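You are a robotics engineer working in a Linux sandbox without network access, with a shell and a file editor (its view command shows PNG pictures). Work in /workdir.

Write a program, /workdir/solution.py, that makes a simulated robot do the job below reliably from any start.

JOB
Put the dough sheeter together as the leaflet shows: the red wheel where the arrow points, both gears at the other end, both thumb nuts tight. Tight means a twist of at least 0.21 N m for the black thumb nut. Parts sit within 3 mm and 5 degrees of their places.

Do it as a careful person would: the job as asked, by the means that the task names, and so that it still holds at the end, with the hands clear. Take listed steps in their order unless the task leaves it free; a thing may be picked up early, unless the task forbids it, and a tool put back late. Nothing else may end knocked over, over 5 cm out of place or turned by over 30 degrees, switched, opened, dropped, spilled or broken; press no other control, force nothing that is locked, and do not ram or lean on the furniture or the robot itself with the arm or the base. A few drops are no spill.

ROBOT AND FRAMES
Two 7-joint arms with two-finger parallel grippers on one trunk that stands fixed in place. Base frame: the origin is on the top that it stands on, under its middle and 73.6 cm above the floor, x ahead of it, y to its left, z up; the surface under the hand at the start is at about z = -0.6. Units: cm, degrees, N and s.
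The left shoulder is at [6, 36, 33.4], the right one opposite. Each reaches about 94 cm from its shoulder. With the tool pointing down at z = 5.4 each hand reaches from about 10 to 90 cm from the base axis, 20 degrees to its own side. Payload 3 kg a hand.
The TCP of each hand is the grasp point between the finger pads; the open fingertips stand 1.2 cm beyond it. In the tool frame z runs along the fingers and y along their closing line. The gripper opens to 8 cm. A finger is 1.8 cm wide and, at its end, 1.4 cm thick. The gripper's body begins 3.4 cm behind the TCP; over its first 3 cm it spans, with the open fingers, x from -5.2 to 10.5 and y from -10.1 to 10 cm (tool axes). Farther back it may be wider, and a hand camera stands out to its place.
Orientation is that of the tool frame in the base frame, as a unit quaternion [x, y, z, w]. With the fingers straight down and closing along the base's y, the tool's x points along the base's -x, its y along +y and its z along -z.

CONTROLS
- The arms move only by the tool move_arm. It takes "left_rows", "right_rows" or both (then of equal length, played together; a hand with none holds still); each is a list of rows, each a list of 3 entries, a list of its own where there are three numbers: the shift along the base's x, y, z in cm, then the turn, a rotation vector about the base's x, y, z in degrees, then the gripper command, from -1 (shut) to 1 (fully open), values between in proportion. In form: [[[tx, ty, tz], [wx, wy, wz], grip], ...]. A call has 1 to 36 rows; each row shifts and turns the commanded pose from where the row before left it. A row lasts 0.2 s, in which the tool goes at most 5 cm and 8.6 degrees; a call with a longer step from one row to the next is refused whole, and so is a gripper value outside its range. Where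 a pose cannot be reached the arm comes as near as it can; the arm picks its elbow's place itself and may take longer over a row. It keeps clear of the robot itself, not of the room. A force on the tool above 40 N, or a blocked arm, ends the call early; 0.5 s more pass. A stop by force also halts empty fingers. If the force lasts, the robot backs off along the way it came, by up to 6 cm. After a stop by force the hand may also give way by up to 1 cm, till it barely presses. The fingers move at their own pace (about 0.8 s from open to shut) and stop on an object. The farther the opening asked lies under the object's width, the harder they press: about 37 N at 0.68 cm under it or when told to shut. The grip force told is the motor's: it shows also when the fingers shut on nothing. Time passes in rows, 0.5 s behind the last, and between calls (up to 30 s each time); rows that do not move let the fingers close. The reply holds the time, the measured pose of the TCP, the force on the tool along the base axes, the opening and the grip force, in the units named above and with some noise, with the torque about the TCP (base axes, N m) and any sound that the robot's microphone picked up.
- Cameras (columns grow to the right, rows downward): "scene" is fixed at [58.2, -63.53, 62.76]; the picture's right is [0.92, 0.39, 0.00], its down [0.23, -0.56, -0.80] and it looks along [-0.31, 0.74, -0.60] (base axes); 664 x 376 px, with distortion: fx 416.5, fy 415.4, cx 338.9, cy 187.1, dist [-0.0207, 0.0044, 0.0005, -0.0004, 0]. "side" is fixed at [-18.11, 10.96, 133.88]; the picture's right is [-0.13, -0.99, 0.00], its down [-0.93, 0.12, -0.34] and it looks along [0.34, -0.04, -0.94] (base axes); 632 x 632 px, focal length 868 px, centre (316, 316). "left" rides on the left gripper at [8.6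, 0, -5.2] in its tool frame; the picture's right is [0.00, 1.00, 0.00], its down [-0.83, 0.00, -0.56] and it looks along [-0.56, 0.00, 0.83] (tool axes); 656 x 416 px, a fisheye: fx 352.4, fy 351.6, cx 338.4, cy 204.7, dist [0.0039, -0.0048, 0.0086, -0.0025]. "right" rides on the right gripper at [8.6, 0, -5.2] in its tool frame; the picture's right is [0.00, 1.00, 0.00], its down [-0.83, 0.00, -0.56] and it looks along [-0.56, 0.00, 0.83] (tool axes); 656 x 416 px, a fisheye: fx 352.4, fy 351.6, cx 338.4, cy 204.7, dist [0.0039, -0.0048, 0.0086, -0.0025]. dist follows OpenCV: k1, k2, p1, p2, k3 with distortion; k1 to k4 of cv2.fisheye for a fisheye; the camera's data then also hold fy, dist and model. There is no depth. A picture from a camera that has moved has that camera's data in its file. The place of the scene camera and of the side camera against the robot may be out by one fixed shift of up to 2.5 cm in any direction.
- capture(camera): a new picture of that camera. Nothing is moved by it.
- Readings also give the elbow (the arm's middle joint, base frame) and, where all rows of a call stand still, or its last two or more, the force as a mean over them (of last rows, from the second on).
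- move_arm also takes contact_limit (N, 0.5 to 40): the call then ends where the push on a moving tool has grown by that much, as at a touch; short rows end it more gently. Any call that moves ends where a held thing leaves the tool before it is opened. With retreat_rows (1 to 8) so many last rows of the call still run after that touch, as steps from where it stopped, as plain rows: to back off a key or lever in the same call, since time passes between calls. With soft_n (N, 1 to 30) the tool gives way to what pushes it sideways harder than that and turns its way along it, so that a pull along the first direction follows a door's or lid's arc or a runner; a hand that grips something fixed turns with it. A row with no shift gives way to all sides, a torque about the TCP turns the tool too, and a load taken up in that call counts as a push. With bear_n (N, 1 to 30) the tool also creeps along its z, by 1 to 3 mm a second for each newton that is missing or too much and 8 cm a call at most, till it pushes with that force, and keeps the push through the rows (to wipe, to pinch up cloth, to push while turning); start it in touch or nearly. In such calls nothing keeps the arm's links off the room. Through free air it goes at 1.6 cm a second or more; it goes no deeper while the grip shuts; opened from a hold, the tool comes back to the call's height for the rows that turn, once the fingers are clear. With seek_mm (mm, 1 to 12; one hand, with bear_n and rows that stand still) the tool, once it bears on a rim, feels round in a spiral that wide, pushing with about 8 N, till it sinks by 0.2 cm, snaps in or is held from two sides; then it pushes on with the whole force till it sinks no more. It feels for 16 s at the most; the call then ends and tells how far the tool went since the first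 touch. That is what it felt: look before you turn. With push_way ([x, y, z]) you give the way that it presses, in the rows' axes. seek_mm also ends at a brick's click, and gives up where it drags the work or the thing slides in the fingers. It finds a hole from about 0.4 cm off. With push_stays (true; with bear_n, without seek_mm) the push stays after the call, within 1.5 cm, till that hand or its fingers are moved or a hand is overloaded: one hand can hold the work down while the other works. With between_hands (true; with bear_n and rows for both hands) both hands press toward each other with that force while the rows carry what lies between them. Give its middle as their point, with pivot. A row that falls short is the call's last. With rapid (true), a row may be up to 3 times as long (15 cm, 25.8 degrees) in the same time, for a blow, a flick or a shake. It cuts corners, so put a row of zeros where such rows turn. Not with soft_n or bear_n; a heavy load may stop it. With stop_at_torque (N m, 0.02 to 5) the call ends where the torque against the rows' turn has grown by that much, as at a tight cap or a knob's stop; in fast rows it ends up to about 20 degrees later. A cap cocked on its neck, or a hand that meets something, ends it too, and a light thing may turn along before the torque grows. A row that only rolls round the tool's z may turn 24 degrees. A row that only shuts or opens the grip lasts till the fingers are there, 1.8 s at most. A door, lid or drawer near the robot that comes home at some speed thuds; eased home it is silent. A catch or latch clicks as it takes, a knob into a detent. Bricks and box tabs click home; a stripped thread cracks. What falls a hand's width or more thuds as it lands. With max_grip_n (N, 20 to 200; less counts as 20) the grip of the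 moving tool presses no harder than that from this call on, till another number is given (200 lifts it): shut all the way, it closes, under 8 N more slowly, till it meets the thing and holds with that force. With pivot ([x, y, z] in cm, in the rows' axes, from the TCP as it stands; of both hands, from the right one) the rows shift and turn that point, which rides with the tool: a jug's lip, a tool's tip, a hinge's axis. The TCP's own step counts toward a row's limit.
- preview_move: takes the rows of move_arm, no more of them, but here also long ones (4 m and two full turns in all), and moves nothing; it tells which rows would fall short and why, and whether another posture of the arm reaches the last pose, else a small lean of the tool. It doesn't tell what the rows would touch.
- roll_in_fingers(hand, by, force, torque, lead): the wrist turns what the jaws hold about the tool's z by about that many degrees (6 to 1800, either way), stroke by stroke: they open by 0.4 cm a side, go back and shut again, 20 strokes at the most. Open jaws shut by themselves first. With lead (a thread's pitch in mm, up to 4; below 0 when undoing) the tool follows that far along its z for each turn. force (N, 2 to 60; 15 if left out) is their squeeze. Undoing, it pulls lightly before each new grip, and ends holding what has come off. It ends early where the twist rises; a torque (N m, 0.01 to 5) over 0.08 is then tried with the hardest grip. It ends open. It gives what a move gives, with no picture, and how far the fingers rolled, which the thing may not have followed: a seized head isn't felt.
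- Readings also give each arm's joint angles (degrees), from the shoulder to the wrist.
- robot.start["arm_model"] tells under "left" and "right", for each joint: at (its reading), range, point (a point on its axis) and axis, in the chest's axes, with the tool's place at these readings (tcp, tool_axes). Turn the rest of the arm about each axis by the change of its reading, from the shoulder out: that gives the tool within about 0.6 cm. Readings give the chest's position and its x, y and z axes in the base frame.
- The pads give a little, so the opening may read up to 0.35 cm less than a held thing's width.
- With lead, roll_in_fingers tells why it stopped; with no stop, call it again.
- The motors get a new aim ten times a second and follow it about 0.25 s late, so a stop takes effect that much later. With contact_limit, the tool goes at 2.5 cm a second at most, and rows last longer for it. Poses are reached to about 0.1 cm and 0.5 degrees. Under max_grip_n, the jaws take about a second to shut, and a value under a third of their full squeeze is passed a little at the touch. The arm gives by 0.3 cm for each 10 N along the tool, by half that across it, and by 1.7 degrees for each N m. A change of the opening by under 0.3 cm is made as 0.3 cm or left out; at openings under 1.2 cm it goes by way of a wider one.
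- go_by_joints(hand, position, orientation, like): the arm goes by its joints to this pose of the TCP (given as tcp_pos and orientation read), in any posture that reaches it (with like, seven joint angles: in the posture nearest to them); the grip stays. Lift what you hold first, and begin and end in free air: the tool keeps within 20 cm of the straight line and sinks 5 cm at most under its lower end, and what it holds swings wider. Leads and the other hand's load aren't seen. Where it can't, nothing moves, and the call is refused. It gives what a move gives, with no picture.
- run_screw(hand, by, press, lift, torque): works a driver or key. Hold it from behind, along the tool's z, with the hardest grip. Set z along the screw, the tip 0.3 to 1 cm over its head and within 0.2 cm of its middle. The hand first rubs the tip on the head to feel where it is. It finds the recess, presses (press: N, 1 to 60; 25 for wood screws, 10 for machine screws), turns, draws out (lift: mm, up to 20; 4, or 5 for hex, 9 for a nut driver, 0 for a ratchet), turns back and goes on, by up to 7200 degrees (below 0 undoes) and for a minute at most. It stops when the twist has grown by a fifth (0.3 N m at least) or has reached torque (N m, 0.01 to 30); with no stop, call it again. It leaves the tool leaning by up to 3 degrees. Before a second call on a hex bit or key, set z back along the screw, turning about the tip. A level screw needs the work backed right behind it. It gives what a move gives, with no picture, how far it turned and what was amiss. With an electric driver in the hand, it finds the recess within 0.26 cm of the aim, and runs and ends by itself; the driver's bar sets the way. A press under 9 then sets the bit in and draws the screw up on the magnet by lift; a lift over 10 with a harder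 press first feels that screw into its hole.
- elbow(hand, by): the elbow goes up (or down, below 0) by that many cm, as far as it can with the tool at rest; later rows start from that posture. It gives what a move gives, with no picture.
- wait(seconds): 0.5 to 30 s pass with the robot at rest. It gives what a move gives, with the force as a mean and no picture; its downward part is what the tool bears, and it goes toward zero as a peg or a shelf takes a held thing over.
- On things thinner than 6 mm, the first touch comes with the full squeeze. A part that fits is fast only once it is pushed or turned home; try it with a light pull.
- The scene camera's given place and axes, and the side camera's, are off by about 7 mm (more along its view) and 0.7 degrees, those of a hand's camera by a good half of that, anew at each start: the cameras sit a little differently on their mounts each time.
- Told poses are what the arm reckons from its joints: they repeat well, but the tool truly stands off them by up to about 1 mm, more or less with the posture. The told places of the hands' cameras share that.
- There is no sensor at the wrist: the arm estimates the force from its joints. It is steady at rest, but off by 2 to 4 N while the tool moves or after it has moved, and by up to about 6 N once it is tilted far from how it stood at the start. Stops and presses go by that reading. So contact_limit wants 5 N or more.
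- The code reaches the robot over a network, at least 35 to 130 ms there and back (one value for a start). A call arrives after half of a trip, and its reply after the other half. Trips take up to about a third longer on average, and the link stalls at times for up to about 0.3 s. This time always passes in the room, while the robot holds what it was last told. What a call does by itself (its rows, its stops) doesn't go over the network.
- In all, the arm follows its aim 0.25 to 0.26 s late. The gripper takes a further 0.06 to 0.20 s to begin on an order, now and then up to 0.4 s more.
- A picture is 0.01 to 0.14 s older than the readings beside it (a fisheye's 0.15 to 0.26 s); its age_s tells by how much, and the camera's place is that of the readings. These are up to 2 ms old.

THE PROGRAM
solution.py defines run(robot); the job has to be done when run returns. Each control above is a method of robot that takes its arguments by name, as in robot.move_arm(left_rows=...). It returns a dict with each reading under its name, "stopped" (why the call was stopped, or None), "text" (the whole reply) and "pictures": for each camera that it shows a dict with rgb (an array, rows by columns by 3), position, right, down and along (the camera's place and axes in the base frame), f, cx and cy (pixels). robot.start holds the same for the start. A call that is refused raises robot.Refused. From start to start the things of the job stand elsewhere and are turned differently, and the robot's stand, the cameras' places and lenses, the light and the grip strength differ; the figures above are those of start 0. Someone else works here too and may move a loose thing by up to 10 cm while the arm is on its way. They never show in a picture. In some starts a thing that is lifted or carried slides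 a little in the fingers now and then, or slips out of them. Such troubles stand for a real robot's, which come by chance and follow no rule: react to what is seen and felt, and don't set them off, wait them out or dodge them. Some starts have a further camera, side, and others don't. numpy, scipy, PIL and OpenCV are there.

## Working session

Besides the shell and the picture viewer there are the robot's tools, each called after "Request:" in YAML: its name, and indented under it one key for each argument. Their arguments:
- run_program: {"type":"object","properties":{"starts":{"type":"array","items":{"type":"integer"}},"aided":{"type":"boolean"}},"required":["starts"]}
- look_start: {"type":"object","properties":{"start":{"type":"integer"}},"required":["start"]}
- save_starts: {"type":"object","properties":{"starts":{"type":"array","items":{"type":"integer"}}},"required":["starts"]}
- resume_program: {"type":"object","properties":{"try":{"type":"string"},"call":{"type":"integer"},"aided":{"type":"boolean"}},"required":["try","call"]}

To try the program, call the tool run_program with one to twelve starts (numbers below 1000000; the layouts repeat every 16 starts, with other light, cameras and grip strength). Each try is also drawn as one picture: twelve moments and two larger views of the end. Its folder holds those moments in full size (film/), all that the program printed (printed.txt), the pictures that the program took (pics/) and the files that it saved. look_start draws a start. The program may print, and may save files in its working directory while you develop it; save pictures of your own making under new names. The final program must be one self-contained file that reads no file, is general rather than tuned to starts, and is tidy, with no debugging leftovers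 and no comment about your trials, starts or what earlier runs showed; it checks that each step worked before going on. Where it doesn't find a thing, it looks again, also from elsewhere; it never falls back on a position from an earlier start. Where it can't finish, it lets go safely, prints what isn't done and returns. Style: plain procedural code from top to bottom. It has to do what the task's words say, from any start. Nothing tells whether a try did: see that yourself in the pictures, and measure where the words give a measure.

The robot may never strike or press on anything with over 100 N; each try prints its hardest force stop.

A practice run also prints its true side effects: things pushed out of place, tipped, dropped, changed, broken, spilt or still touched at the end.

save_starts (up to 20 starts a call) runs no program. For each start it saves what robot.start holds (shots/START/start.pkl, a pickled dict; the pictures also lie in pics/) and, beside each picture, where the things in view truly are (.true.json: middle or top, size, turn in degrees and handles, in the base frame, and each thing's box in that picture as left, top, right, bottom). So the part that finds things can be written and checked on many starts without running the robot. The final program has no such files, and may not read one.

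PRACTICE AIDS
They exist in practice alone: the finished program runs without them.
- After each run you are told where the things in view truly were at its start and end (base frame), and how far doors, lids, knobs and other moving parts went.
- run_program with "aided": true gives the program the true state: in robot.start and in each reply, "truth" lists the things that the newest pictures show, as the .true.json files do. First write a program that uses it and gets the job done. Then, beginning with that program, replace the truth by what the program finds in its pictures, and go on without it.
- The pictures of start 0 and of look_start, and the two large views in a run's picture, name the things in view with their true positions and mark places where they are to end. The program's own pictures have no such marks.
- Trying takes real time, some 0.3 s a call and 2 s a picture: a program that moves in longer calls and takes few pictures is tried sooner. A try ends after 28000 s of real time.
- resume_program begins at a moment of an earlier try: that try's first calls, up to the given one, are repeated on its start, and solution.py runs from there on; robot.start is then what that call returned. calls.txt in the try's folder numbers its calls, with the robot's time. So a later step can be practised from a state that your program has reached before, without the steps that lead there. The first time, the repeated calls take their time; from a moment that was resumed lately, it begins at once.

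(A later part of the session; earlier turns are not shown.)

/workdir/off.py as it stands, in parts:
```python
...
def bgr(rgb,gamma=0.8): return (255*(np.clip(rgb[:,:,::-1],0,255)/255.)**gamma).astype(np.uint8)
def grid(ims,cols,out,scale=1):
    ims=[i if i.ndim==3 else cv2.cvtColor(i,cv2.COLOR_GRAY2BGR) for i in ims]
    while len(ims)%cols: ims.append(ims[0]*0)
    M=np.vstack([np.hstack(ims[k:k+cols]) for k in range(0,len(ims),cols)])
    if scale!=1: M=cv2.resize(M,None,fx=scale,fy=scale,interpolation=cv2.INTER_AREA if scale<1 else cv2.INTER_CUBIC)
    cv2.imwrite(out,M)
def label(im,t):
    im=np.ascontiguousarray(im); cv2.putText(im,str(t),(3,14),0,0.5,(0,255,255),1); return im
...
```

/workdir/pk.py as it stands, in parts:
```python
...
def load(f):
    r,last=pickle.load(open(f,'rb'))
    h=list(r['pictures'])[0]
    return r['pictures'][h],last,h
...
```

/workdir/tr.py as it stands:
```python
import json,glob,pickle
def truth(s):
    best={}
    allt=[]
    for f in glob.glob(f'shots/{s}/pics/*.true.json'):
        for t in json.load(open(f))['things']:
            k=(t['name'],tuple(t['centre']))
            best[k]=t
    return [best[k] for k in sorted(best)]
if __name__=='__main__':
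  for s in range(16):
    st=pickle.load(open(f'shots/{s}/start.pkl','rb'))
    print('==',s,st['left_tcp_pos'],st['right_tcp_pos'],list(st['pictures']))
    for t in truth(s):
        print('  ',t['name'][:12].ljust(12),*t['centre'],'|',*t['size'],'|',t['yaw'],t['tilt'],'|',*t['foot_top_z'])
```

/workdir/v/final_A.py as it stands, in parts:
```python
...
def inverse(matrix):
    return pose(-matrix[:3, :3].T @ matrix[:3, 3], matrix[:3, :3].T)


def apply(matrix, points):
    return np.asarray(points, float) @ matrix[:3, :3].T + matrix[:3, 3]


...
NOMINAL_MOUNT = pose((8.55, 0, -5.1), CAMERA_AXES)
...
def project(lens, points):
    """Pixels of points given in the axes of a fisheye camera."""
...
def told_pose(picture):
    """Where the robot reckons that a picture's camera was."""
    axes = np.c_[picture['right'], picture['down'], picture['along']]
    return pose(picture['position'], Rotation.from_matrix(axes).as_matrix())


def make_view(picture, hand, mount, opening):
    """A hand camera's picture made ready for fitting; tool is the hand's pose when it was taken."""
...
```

```bash
cd /workdir; cat src/k_run.py; cat off.py; cat dbg.py; cat rs.py
```

```text
# ---------------------------------------------------------------- the job

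def begin(robot):
    """All that the program keeps track of. Till the room is seen, its bounds are drawn close."""
    job = {'robot': robot, 'reply': robot.start, 'things': [], 'held': None, 'chance': np.random.default_rng(0),
           'arms': {hand: make_arm(robot.start, hand) for hand in HANDS}, 'grip': dict.fromkeys(HANDS, 1.0),
           'hand points': group_points(HAND_BODY, 2.2), 'robot points': group_points(ROBOT_FIXED + KEEP_CLEAR, 1.0),
           'body gauge': make_gauge(HAND_BODY, (-6.3, 0, -20.1), (12.1, 11.6, -2.2)),
           'finger gauge': make_gauge([(pose(), finger_solids(0)[3:])], (-2.2, -1.2, -4.5), (2.3, 3.8, 2.4)),
           'bounds': np.array([[0, 0, -1, -28], [1, 0, 0, 66], [0, 1, 0, 52], [0, -1, 0, 52.0]]),
           'views': [], 'white': {}, 'wood': {}, 'tried': [], 'vain': [], 'busy': None}
    job['aim'] = {hand: tool_now(job, hand) for hand in HANDS}
    job['told mounts'] = {hand: inverse(job['aim'][hand]) @ told_pose(robot.start['pictures'][hand]) for hand in HANDS}
    job['mounts'] = dict(job['told mounts'])
    return job


def learn_the_room(job):
    """Finds the frame, the walls and the leaflet, and how the cameras sit on the hands."""
    for spread in (0, 4, 4):
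        job['views'] += survey(job, spread)
        for hand in HANDS:
            set_white(job, hand)
        if find_frame(job):
            break
        job['things'] = []
    else:
        raise RuntimeError('the frame was not found')
    wood = from_above(job, job['views'], ['wood'], table_height(job), job['things'])['wood']
    find_walls(job, wood)
    find_leaflet(job, wood)
    near = [view for hand in HANDS for view in look_round(job, hand, job['frame'], 4, 27)]
    calibrate(job, near + best_views(job, job['views'], job['frame'], 12), (8, 5, 4, 3, 2, 2))
    debug('near', job['frame']['pose'][:3, 3], heading(job['frame']['pose'][:3, 0]), job['frame']['scale'], [(inverse(job['told mounts'][h]) @ job['mounts'][h])[:3, 3] for h in HANDS])
    job['bounds'][0, 3] = -table_height(job)
    job['views'] += near
    job['grips'] = {kind: make_grips(job, kind) for kind in KINDS}


def take_stock(job):
    """Finds all the parts, and goes nearer to those that are in doubt."""
    for kind in KINDS:
        add_parts(job, job['views'], kind, search_region(job))
    find_stands(job)
    for kind in list(KINDS) * 2:
        for thing in loose_parts(job, kind):
            if thing['worth'] < 0.8 * KINDS[kind]['sure'] and not inspect(job, thing):
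                forget(job, thing)
        if missing(job, kind):
            look_for(job, kind)


def follow_the_arrow(job):
    """Turns the frame's x to where the arrow points."""
    views = job.pop('views')[-8:]
    for hand in HANDS * 2:
        if abs(read_arrow(job, views)) > 2.5:
            break
        views += look_round(job, hand, job['frame'], 3, 23)
    if read_arrow(job, views) < 0:
        job['frame']['pose'] = job['frame']['pose'] @ pose(axes=turn(Z, 180))


def look_over(job):
    """A last look at the parts that the bridge doesn't lock in; one that has left its place counts as loose again."""
    views = [view for hand in HANDS for view in look_round(job, hand, job['frame'], 3, 27)]
    for thing in job['things']:
        if thing['placed'] and thing['kind'] in ENTRIES:
            at, share = fit_thing(job, views, thing, thing['pose'], (0.15, 0.15, 0.4, 2, 2, 2))
            debug('last look', thing['kind'], round(share, 2), at[:3, 3] - thing['pose'][:3, 3], colour_match(job, views, thing, at))
            if share < 0.38 or distance(at, thing['pose']) > 0.3:
                seated(job, hands_for(job, at[:3, 3])[0], thing)


def withdraw(job):
    """Lays down what is still held, if need be right under the hand, and takes both hands clear."""
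    try:
        if job['held']:
            lay_down(job)
    except (RuntimeError, InterruptedError):
        held, job['held'] = job['held'], None
        hand = held['hand']
        creep(job, hand, shifted(job['aim'][hand], Z * (table_height(job) + 1.5 - job['aim'][hand][2, 3])), 10)
        set_opening(job, hand, loosened(held['opening']))
        rise(job, hand, 10)
    for hand in HANDS:
        park(job, hand)


def run(robot):
    job = begin(robot)
    try:
        learn_the_room(job)
        take_stock(job)
        follow_the_arrow(job)
        clear_the_frame(job)
        for kind, name, place in STEPS:
            fit_part(job, kind, name, place)
        look_over(job)
        for kind, name, place in STEPS:
            if kind == 'plate':
                fit_part(job, kind, name, place)
    except Exception as trouble:
        debug(_traceback.format_exc())
        print('Stopped: %s.' % trouble)
    try:
        withdraw(job)
    except robot.Refused as trouble:
        print('The hands could not be taken clear: %s.' % trouble)
    undone = [name for kind, name, place in STEPS if not is_fitted(job, kind, place)]
    print('Not done: %s.' % ', '.join(undone) if undone else 'The dough sheeter is put together.')
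"""Offline helpers: exec all of src, load saved views."""
import glob,os,sys,time,pickle
exec(''.join(open(f).read() for f in sorted(glob.glob('/workdir/src/*.py'))))
np.set_printoptions(precision=2,suppress=True,linewidth=200)
from tr import truth
def debug(*w): print(*w)
def keep_view(job,view,p): view['name']='x'
def load_view(f):
    small,hand,mount,opening,clock,joints=pickle.load(open(f,'rb')); p=dict(small); p['rgb']=cv2.imdecode(p['rgb'],1)
    v=make_view(p,hand,mount,opening); v['name']=os.path.basename(f)[:-4]; v['told']=mount; v['joints']=joints; v['clock']=clock; return v
def load_run(d): return [load_view(f) for f in sorted(glob.glob(d+'/v*.pkl'))]
def survey(s): return load_run('/workdir/runs/%03d_start%d'%(7 if s<12 else 8,s))
def offjob(views):
    m={v['hand']:v['told'] for v in views}
    return {'views':views,'mounts':dict(m),'told mounts':m,'things':[],'held':None}
def bgr(rgb,gamma=0.8): return (255*(np.clip(rgb[:,:,::-1],0,255)/255.)**gamma).astype(np.uint8)
def grid(ims,cols,out,scale=1):
    ims=[i if i.ndim==3 else cv2.cvtColor(i,cv2.COLOR_GRAY2BGR) for i in ims]
    while len(ims)%cols: ims.append(ims[0]*0)
    M=np.vstack([np.hstack(ims[k:k+cols]) for k in range(0,len(ims),cols)])
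    if scale!=1: M=cv2.resize(M,None,fx=scale,fy=scale,interpolation=cv2.INTER_AREA if scale<1 else cv2.INTER_CUBIC)
    cv2.imwrite(out,M)
def label(im,t):
    im=np.ascontiguousarray(im); cv2.putText(im,str(t),(3,14),0,0.5,(0,255,255),1); return im
def overlay(job,view,things,sc=1,crop=None,colour=(255,0,255),focus=0):
    im=cv2.resize(bgr(view['rgb'],0.7),None,fx=sc,fy=sc,interpolation=cv2.INTER_CUBIC); back=inverse(camera_of(job,view))
    for t in things:
        e=visible_edges(view,t['model'],back@t['pose'],t['scale'],[])
        for p in e['pixels']: cv2.circle(im,tuple(np.round((p+0.5)*sc-0.5).astype(int)),1 if sc>1.5 else 0,colour,-1)
    if crop:
        c=project(view['lens'],apply(back,things[focus]['pose'][:3,3]))*sc
        im=cv2.getRectSubPix(im,crop,tuple(map(float,np.round(np.clip(c,-500,4000)))))
    return label(im,view.get('name',''))
def roomjob(s):
    V=survey(s); job=offjob(V); job.update(pickle.load(open('/workdir/rooms.pkl','rb'))[s]); return job
def mosaic(job,V,h,things,cell=0.125,box=(0,70,-55,65)):
    G=np.stack(np.meshgrid(np.arange(box[0],box[1],cell),np.arange(box[2],box[3],cell),indexing='ij'),-1)
    cells=np.dstack([G,np.full(G.shape[:2],h)]); tot=0; W=1e-9
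    for v in V:
        p=apply(inverse(camera_of(job,v)),cells); span=np.linalg.norm(p,axis=-1); px=project(v['lens'],p)
        w=sample(clear_pixels(job,v,things),px)*((camera_of(job,v)[2,3]-h)/span)**12*(40/span)**2
        im=sample(v['rgb'],px).astype(np.float32); tot=tot+im*w[...,None]; W=W+w
    return (tot/W[...,None])[::-1,::-1]
NAMES={'wheel roller':'wheel roller','plain roller':'plain roller','bridge':'green bridge','plate':'white feed plate','block':'brass block','nut':'black thumb nut'}
def centre_of(t):
    p=model_points(t['model']); c=(p.min(0)+p.max(0))/2
    if t['kind']=='wheel roller': c[0]=(12.3-9.55)/2
    return apply(t['pose'],c*t['scale'])
def versus(t,T):
    c=centre_of(t); m=min([x for x in T if x['name']==NAMES[t['kind']]],key=lambda x:np.linalg.norm(c-x['centre']))
    per={'wheel roller':360,'plain roller':360}.get(t['kind'],180)
    dy=(heading(t['pose'][:3,0])-m['yaw']+per/2)%per-per/2
    tilt=np.degrees(np.arccos(np.clip(t['pose'][2,2],-1,1))) if 'roller' not in t['kind'] else np.degrees(np.arcsin(t['pose'][2,0]))
    return c-m['centre'],(0 if t['kind']=='nut' else dy),tilt,m['tilt']
def fresh(t):
    if t['kind'] in MODELS: t['model']=MODELS[t['kind']]
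    elif t['model']['solids'].shape[1]==8: t['model']=model(np.c_[t['model']['solids'],np.zeros(len(t['model']['solids']))],t['model']['spacing'])
def fulljob(f):
    job=pickle.load(open(f,'rb'))
    for t in job['things']: fresh(t)
    job['bounds'][0,3]=-table_height(job)
    job.update({'views': [], 'hand points': group_points(HAND_BODY, 2.2), 'robot points': group_points(ROBOT_FIXED + KEEP_CLEAR, 1.0),
                'body gauge': make_gauge(HAND_BODY, (-6.3, 0, -20.1), (12.1, 11.6, -2.2)),
                'finger gauge': make_gauge([(pose(), finger_solids(0)[3:])], (-2.2, -1.2, -4.5), (2.3, 3.8, 2.4))})
    job['grips'] = {kind: make_grips(job, kind) for kind in KINDS}
    return job
def debug_move(*a): pass
def debug_route(*a): pass


import traceback as _traceback, resource as _resource, sys as _sys, pickle as _pickle, time as _time, os as _os
np.set_printoptions(precision=2, suppress=True, linewidth=200)
_T0 = _time.time()
RESUME = None
_LAST = {}


def debug(*words):
    with open('log.txt', 'a') as out:
        print('[%4.0f %4.0f]' % (_time.time() - _T0, _time.process_time()), *words, file=out)


def keep_view(job, view, picture):
    job['count'] = job.get('count', 0) + 1
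    view['name'] = 'v%03d' % job['count']
    small = dict(picture)
    small['rgb'] = cv2.imencode('.png', picture['rgb'])[1]
    _pickle.dump((small, view['hand'], job['told mounts'][view['hand']], view['opening'], job['reply']['clock'],
                  {h: joints_now(job, h) for h in HANDS}), open(view['name'] + '.pkl', 'wb'))
    _pickle.dump(_state(job), open('s' + view['name'][1:] + '.pkl', 'wb'))


def _state(job):
    state = {k: v for k, v in job.items() if k not in ('robot', 'views', 'frame views', 'body gauge', 'finger gauge', 'grips', 'reply', 'hand points', 'robot points')}
    state['reply'] = {k: v for k, v in job['reply'].items() if k != 'pictures'}
    return state


def checkpoint(job):
    job['mark'] = job.get('mark', 0) + 1
    job['reply'] = job['robot'].wait(seconds=0.5)
    debug('== checkpoint', job['mark'], 'step', sum(t['placed'] for t in job['things']), 'clock', job['reply']['clock'], 'MB', _resource.getrusage(0).ru_maxrss // 1024)
    _pickle.dump(_state(job), open('c%02d.pkl' % job['mark'], 'wb'))


_begin, _learn, _stock, _arrow, _clear = begin, learn_the_room, take_stock, follow_the_arrow, clear_the_frame


def begin(robot):
    if RESUME is None:
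        return _begin(robot)
    job = {'tried': [], 'vain': [], 'done': 0, **_pickle.loads(RESUME)}
    for thing in job['things']:
        thing.setdefault('tries', 0)
        if thing['kind'] in MODELS:
            thing['model'] = MODELS[thing['kind']]
    job['bounds'][0, 3] = -table_height(job)
    if 'step' in job:
        job['done'] = job.pop('step')
    job.update({'robot': robot, 'views': [], 'hand points': group_points(HAND_BODY, 2.2), 'robot points': group_points(ROBOT_FIXED + KEEP_CLEAR, 1.0),
                'body gauge': make_gauge(HAND_BODY, (-6.3, 0, -20.1), (12.1, 11.6, -2.2)),
                'finger gauge': make_gauge([(pose(), finger_solids(0)[3:])], (-2.2, -1.2, -4.5), (2.3, 3.8, 2.4))})
    job['grips'] = {kind: make_grips(job, kind) for kind in KINDS}
    return job


def learn_the_room(job):
    RESUME or _learn(job)


def take_stock(job):
    RESUME or _stock(job)


def follow_the_arrow(job):
    RESUME or _arrow(job)


def clear_the_frame(job):
    any(t['placed'] for t in job['things']) or _clear(job)


def debug_move(job, hand, through, aim):
    if not through:
        now, r = tool_now(job, hand), job['reply']
        debug('  !', _sys._getframe(3).f_code.co_name, _sys._getframe(2).f_code.co_name, hand, (r['stopped'] or 'short')[:110], now[:3, 3], 'off', now[:3, 3] - aim[:3, 3], round(angle_between(now, aim), 1), 'F', r[hand + '_wrist_force'], 'w', r[hand + '_gripper_width'])
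    for line in job['reply']['text'].split('\n'):
        if 'sound' in line or 'heard' in line or 'thud' in line or 'crack' in line:
            debug('  sound:', line[:150])


_run = run


def run(robot):
    _run(robot)
    robot.capture(camera='scene')


def debug_route(job, hand, goal, route):
    if not route:
        debug('no route', hand, joints_now(job, hand), goal)


def pixel_rays(lens, pixels):
    flat = (np.asarray(pixels, float) - lens['centre']) / lens['f']
    spread = np.maximum(np.linalg.norm(flat, axis=-1), 1e-9)
    angle, k = spread, lens['dist']
    for _ in range(4):
        square = angle * angle
        angle = spread / (1 + square * (k[0] + square * (k[1] + square * (k[2] + square * k[3]))))
    return np.concatenate([flat * (np.sin(angle) / spread)[..., None], np.cos(angle)[..., None]], -1)
"""rs.py run mark [extra.py]: builds solution.py to resume at a checkpoint; prints the call number."""
import sys,pickle,glob,base64,zlib,subprocess,re
r=sys.argv[1]; d=glob.glob('/workdir/runs/%s*'%r)[0]
j=pickle.load(open('%s/c%02d.pkl'%(d,int(sys.argv[2])),'rb'))
for t in j['things']: t['model']={k:v for k,v in t['model'].items() if k in('solids','spacing')}
for t in j['things']:
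    import numpy as np
    if t['model']['solids'].shape[1]==8: t['model']['solids']=np.c_[t['model']['solids'],np.zeros(len(t['model']['solids']))]
clock=j['reply']['clock']
calls=[l.split() for l in open(d+'/calls.txt') if re.match(r'\d+ [\d.]+ s wait',l)]
c=min(calls,key=lambda c:abs(float(c[1])-clock))
open('/workdir/v/resume.py','w').write('\n\nimport base64 as _b, zlib as _z\nRESUME = _z.decompress(_b.b64decode(%r))\n'%base64.b64encode(zlib.compress(pickle.dumps(j))))
subprocess.run(['/workdir/build.sh','v/resume.py']+sys.argv[3:])
print('try',d.split('/')[-1],'call',c[0],'clock',clock,c[1])
```

```bash
cd /workdir; ls runs/037_start63/ ; ls runs/037_start63/pics/*.png | awk -F/ '{print $NF}' | tail -75 | tr '\n' ' '; echo; sed -n '575,600p' runs/037_start63/calls.txt | cut -c1-160; cat runs/037_start63/printed.txt
```

```text
calls.txt
film
film.png
pics
printed.txt
solution.py
460_right.png 473_right.png 475_right.png 478_left.png 480_left.png 483_left.png 486_left.png 492_left.png 496_left.png 498_left.png 502_left.png 511_left.png 523_left.png 531_left.png 539_left.png 561_left.png 563_left.png 565_left.png 567_left.png 572_left.png 575_left.png 581_left.png 587_left.png 591_left.png 597_left.png 601_left.png 604_right.png 606_right.png 608_right.png 610_right.png 612_right.png 614_right.png 617_left.png 619_left.png 621_left.png 623_left.png 625_left.png 627_left.png 629_left.png 631_left.png 635_left.png 638_left.png 641_right.png 643_right.png 645_right.png 648_right.png 651_left.png 653_left.png 656_left.png 660_left.png 666_left.png 671_left.png 674_left.png 682_left.png 684_left.png 687_right.png 689_right.png 691_right.png 693_right.png 695_right.png 697_right.png 700_left.png 702_left.png 704_left.png 706_left.png 708_left.png 710_left.png 713_left.png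 715_left.png 718_left.png 721_left.png 725_right.png 727_right.png 730_right.png 733_right.png 
575 1351.1 s go_by_joints
576 1351.2 s capture
577 1355.1 s go_by_joints
578 1355.1 s capture
579 1358.9 s go_by_joints
580 1362.4 s go_by_joints
581 1362.5 s capture
582 1366.0 s go_by_joints
583 1369.4 s go_by_joints
584 1369.5 s capture
585 1372.1 s go_by_joints
586 1374.6 s go_by_joints
587 1374.7 s capture
588 1379.2 s go_by_joints
589 1379.3 s capture
590 1381.2 s go_by_joints
591 1381.3 s capture
592 1382.4 s go_by_joints
593 1384.5 s go_by_joints
594 1384.5 s capture
595 1419.9 s go_by_joints
596 1422.0 s go_by_joints
597 1422.1 s capture
598 1426.7 s go_by_joints
599 1426.8 s capture
600 1428.9 s go_by_joints
The plate slipped out of the fingers; looking for it.
Stopped: the feed plate was not found.
Not done: feed plate.
```

```bash
cd /workdir; cat src/f_find.py
```

```text
# ---------------------------------------------------------------- colours seen from above

CELL = 0.25
GRID = np.stack(np.meshgrid(np.arange(-10, 85, CELL), np.arange(-75, 90, CELL), indexing='ij'), -1)
FEET = make_thing('feet', pose(), 1.0,
                  model([*ROBOT_FIXED[0][1], *(rod_z(6, a * 36, 14, 40, 6.2) for a in SIGNS)], 1.0))


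def tints(rgb):
    """Redness, yellowness and lightness."""
    red, green, blue = np.moveaxis(np.log(rgb.astype(np.float32) + 6), -1, 0)
    return np.stack([red - green, (red + green) / 2 - blue, (red + green + blue) / 3], -1)


def set_white(job, hand):
    """The grey fingers give a camera's colour cast, and the table the tint of the wood."""
    views = [view for view in job['views'] if view['hand'] == hand]
    fingers = surface_points(finger_solids(views[0]['opening']), 0.3)
    pixels = project(views[0]['lens'], apply(inverse(job['mounts'][hand]), fingers[fingers[:, 2] < -0.5]))
    pixels = pixels[None, pixels[:, 1] < views[0]['rgb'].shape[0] - 4]
    white = np.median([tints(sample(view['rgb'], pixels))[0] for view in views], (0, 1)) * (1, 1, 0)
    seen = np.concatenate([tints(view['rgb'][::8, ::8]).reshape(-1, 3) for view in views]) - white
    job['white'][hand], job['wood'][hand] = white, np.median(seen[(seen[:, 1] > 0.1) & (seen[:, 0] > 0)], 0)


def ramp(values, low, high):
    return np.clip((values - low) / (high - low), 0, 1)


def colour_share(job, view, colour):
    """For each pixel, how well it matches a colour."""
    if 'tints' not in view:
        view['tints'] = np.int16(1000 * (tints(cv2.blur(view['rgb'], (3, 3))) - job['white'][view['hand']]))
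    red, yellow, light = (layer * np.float32(0.001) for layer in cv2.split(view['tints']))
    wood = job['wood'][view['hand']].tolist()
    grey = ramp(yellow, 0.75 * wood[1], 0.35 * wood[1]) * ramp(np.abs(red - 0.01), 0.14, 0.07)
    return {'green': lambda: ramp(red, -0.06, -0.16),
            'red': lambda: ramp(red, 0.4, 0.65),
            'brass': lambda: ramp(yellow - wood[1], 0.15, 0.45) * ramp(red, 0.7, 0.5),
            'white': lambda: grey * ramp(light - wood[2], -0.15, 0.25),
            'black': lambda: grey * ramp(light - wood[2], 0.45, 0.1) * ramp(yellow, -0.2, -0.1),
            'steel': lambda: grey,
            'grain': lambda: np.clip(light - cv2.GaussianBlur(light, (0, 0), 4), -0.04, 0.04),
            'wood': lambda: ramp(yellow + red, 0, 1.2 * (wood[0] + wood[1]))}[colour]()


def blot(mask, view, points):
    """Blanks the outline of points given in the camera's axes."""
    points = points[points[:, 2] > 0.3 * np.linalg.norm(points, axis=1)]
    if len(points):
        cv2.fillConvexPoly(mask, cv2.convexHull(project(view['lens'], points).astype(np.int32)), 0)


def clear_pixels(job, view, things):
    """Where a picture shows neither the robot nor one of the things; the flat bases of the stands stay clear."""
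    mask = np.ones(view['rgb'].shape[:2], np.float32)
    mask[[0, -1]] = mask[:, [0, -1]] = 0
    back = inverse(camera_of(job, view))
    feet = FEET['model']['solids']
    groups = [(view['tool'], finger_solids(view['opening']), 1), (view['tool'], HAND_BODY[0][1], 1),
              (pose(), feet[feet[:, 3] > 0], 1), (*ROBOT_FIXED[1], 1)]
    groups += [(thing['pose'], thing['model']['solids'][1 if thing['kind'] in STANDS else 0:], thing['scale'])
               for thing in things]
    for at, solids, scale in groups:
        for solid in solids[solids[:, 0] != HOLE]:
            blot(mask, view, apply(back @ at, scale * solid_hull(solid)))
    return cv2.erode(mask, np.ones((5, 5), np.uint8))


def solid_hull(solid):
    angle = np.linspace(0, 2 * np.pi, 16, endpoint=False)
    ring = np.c_[np.cos(angle), np.sin(angle)]
    ring = ring / np.abs(ring).max(1, keepdims=True) if solid[0] == BOX else ring
    spots = np.concatenate([np.c_[ring, np.full(16, end)] for end in (-1, 0, 1)])
    return solid[1:4] + solid[4:7] * np.roll(spots, 1 if solid[0] == ROD_X else 0, 1)


def from_above(job, views, colours, height, things):
    """Maps of the colours on a level plane, from all views that see it past the things."""
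    cells = np.dstack([GRID[::4, ::4], np.full(GRID[::4, ::4].shape[:2], height)])
    rows, columns = (np.indices(GRID.shape[:2]) / 4).astype(np.float32)
    total, weights = 0, 0.02
    for view in views:
        points = apply(inverse(camera_of(job, view)), cells)
        span = np.linalg.norm(points, axis=-1)
        worth = (30 / np.maximum(span, 30)) ** 2 * ((camera_of(job, view)[2, 3] - height) / span) ** 3
        coarse = np.dstack([project(view['lens'], points), worth]).astype(np.float32)
        fine = cv2.remap(coarse, columns, rows, cv2.INTER_LINEAR, borderMode=cv2.BORDER_REPLICATE)
        weight = sample(clear_pixels(job, view, things), fine) * fine[..., 2]
        total = total + np.array([sample(colour_share(job, view, colour), fine) for colour in colours]) * weight
        weights = weights + weight
    return dict(zip(colours, total / weights))


def map_peaks(maps, patches, yaws, count, spacing, region=True):
    """The best places for a pattern of patches: (colour, x, half length, half width, weight of the rim) each."""
    reach = int(max(abs(x) + length + width for _, x, length, width, _ in patches) / CELL) + 6
    spots = np.moveaxis(np.indices((2 * reach + 1,) * 2) - reach, 0, -1) * CELL
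    best, turned = np.full(GRID.shape[:2], -1.0), np.zeros(GRID.shape[:2])
    for yaw in yaws:
        local, kernels = spots @ turn(Z, yaw)[:2, :2], {}
        for colour, x, length, width, rim_weight in patches:
            out = (np.abs(local - (x, 0)) - (length, width)).max(-1)
            inside, rim = out < 0, (out > 0.4) & (out < 1.4)
            kernels[colour] = kernels.get(colour, 0) + inside / inside.sum() - rim_weight * rim / rim.sum()
        score = sum(cv2.filter2D(maps[colour], -1, kernels[colour]) for colour in kernels) / len(patches)
        turned[score > best], best = yaw, np.maximum(best, score)
    best, peaks = best * region, []
    for _ in range(count):
        cell = np.unravel_index(best.argmax(), best.shape)
        peaks.append((best[cell], GRID[cell], turned[cell]))
        best[np.linalg.norm(GRID - GRID[cell], axis=-1) < spacing] = -1
    return peaks


# ---------------------------------------------------------------- fitting things to pictures

def edge_maps(view):
    """How near each pixel is to a colour step, for eight directions of the step."""
    if 'edges' not in view:
        across, down = (cv2.Sobel(view['image'], -1, *order) / 4 for order in ((1, 0), (0, 1)))
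        xx, yy, xy = (across * across).sum(-1), (down * down).sum(-1), (across * down).sum(-1)
        slope = np.sqrt(xx + yy)
        strength = np.clip((slope - view['grain']) / (slope + 4 * view['grain']), 0, 1)
        doubled = np.arctan2(2 * xy, xx - yy)
        layers = [strength * np.maximum(np.cos(doubled - index * np.pi / 4), 0) ** 2 for index in range(8)]
        view['edges'] = np.array([255 * cv2.GaussianBlur(cv2.dilate(layer, np.ones((3, 3), np.uint8)), (0, 0), 1.2)
                                  for layer in layers], np.uint8)
    return view['edges']


def screens_in(job, view, things):
    """What may hide a thing in a view: the fingers and the given things."""
    back = inverse(camera_of(job, view))
    return ([(finger_solids(view['opening']) + np.r_[0, 0, 0, 0, 0.15, 0.15, 0.15, 0, 0], back @ view['tool'], 1)]
            + [(thing['model']['solids'], back @ thing['pose'], thing['scale']) for thing in things])


def screening(job, view, thing):
    """The known things, and the robot's feet, that lie near the line of sight to a thing."""
    eye = camera_of(job, view)[:3, 3]
    line = np.linspace(eye, thing['pose'][:3, 3], 30)
    size = np.linalg.norm(model_points(thing['model']), axis=1).max() + 1
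    return [other for other in job['things'] + [FEET]
            if other is not thing and other['kind'] != 'board' and least_gap(other, line) < size]


def best_views(job, views, thing, count):
    """The views that show most of a thing, from differing sides."""
    worth, ways = [], []
    for view in views:
        camera = camera_of(job, view)
        way = camera[:3, 3] - thing['pose'][:3, 3]
        screens = screens_in(job, view, screening(job, view, thing))
        seen = visible_edges(view, thing['model'], inverse(camera) @ thing['pose'], thing['scale'], screens)
        worth.append(len(seen['points']) ** 2 / max(np.linalg.norm(way), 18))
        ways.append(unit(way))
    worth, ways, chosen = np.array(worth), np.array(ways), []
    floor = 0.06 * worth.max()
    while len(chosen) < count and worth.max() > floor:
        chosen.append(worth.argmax())
        worth *= np.clip(np.linalg.norm(ways - ways[chosen[-1]], axis=1) * 2 + 0.3, 0, 1)
        worth[chosen] = 0
    return [views[index] for index in chosen]


def best_poses(job, views, thing, poses, span, count):
    """Of the poses, each shifted within a span, those whose outlines lie best on the pictures' edges."""
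    shifts = np.stack(np.meshgrid(*[np.linspace(-half, half, 2 * int(np.ceil(half / 0.25)) + 1) for half in span]),
                      -1).reshape(-1, 3)
    total, samples = np.zeros((len(poses), len(shifts))), np.full((len(poses), 1), 10.0)
    for view in views:
        back, maps = inverse(camera_of(job, view)), edge_maps(view)
        screens = screens_in(job, view, screening(job, view, thing))
        for index, at in enumerate(poses):
            edges = visible_edges(view, thing['model'], back @ at, thing['scale'], screens)
            some = slice(None, None, 1 + len(edges['points']) // 120)
            points = apply(back @ at, edges['points'][some] * thing['scale'])
            pixels, normal = edges['pixels'][some], edges['normal'][some]
            slope = np.stack([project(view['lens'], points + way) - pixels for way in back[:3, :3].T], -1)
            column, row = np.moveaxis(np.rint(pixels[..., None] + slope @ shifts.T).astype(int), 1, 0)
            layer = np.rint(np.arctan2(normal[:, 1], normal[:, 0]) * 8 / np.pi).astype(int) % 8
            row, column = row.clip(0, maps.shape[1] - 1), column.clip(0, maps.shape[2] - 1)
            total[index] += maps[layer[:, None], row, column].sum(0)
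            samples[index] += len(points)
    score = total / samples
    return [shifted(poses[index], shifts[score[index].argmax()]) for index in np.argsort(-score.max(1))[:count]]


def fit_thing(job, views, thing, at, spread=(1, 1, 1, 15, 15, 15), reaches=(6, 4, 3, 2), about=None):
    """A thing's pose that fits the views, from a first guess, and the share of its edges that were found.

    spread tells how far the guess may be off along and about the axes of the pose about, or the base's.
    """
    about = pose(at[:3, 3]) if about is None else about
    backs, rest = [inverse(camera_of(job, view)) @ about for view in views], inverse(about) @ at
    sights = [(view, thing['model'], screens_in(job, view, screening(job, view, thing))) for view in views]
    values, share = fit_edges(sights, lambda six: [(back @ nudge(six) @ rest, thing['scale']) for back in backs],
                              spread, reaches)
    return about @ nudge(values) @ rest, share


def calibrate(job, views, reaches):
    """Fits the frame's pose and size, and how the cameras truly sit on the hands."""
    frame, told = job['frame'], job['told mounts']
    start = frame['pose']
    before = [np.r_[off[:3, 3], rotation_vector(off[:3, :3])]
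              for off in (inverse(told[hand]) @ job['mounts'][hand] for hand in HANDS)]

    def unpack(values):
        mounts = {hand: told[hand] @ nudge(before[side] + values[7 + 6 * side:13 + 6 * side])
                  for side, hand in enumerate(HANDS)}
        return start @ nudge(values[:6]), frame['scale'] + values[6] / 10, mounts

    def place(values):
        at, scale, mounts = unpack(values)
        return [(inverse(view['tool'] @ mounts[view['hand']]) @ at, scale) for view in views]

    sights = [(view, frame['model'], screens_in(job, view, [])) for view in views]
    spread = [1, 1, 1, 0.1, 0.1, 3, 0.4] + [0.15, 0.15, 0.3, 0.3, 0.3, 0.3] * 2
    values, share = fit_edges(sights, place, spread, reaches)
    frame['pose'], frame['scale'], job['mounts'] = unpack(values)
    return share
```

```bash
cd /workdir; export OMP_NUM_THREADS=1; cat runs/037_start63/pics/691_right.json; cat > t60.py <<'EOF'
from off import *
import json
def pic_view(f):
    p=json.load(open(f[:-4]+'.json')); p['rgb']=cv2.imread(f)[:,:,::-1].copy()
    hand=f[:-4].split('_')[-1]
    return p,hand
d='/workdir/runs/037_start63/pics/'
ims=[]
for f in sorted(glob.glob(d+'*_left.png')+glob.glob(d+'*_right.png')):
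    n=int(os.path.basename(f).split('_')[0])
    if n<560: continue
    p,hand=pic_view(f)
    v=make_view(p,hand,NOMINAL_MOUNT,8)
    c=apply(inverse(told_pose(p)),[10.6,-12,2.3]); px=project(v['lens'],c)
    if c[2]>0 and 10<px[0]<646 and 10<px[1]<406:
        im=cv2.getRectSubPix(bgr(p['rgb']),(130,130),tuple(map(float,px)))
        ims.append(label(cv2.resize(im,None,fx=2,fy=2,interpolation=cv2.INTER_CUBIC),n))
print(len(ims)); grid(ims,6,'v/a.png')
EOF
python3 t60.py
```

```text
{"position": [23.08, -23.14, 42.32], "right": [-0.7862, 0.5539, 0.2737], "down": [0.575, 0.8181, -0.0038], "along": [-0.2261, 0.1544, -0.9618], "f": 352.4, "cx": 338.4, "cy": 204.7, "fy": 351.6, "dist": [0.0039, -0.0048, 0.0086, -0.0025], "model": "fisheye", "age_s": 0.191}36
```

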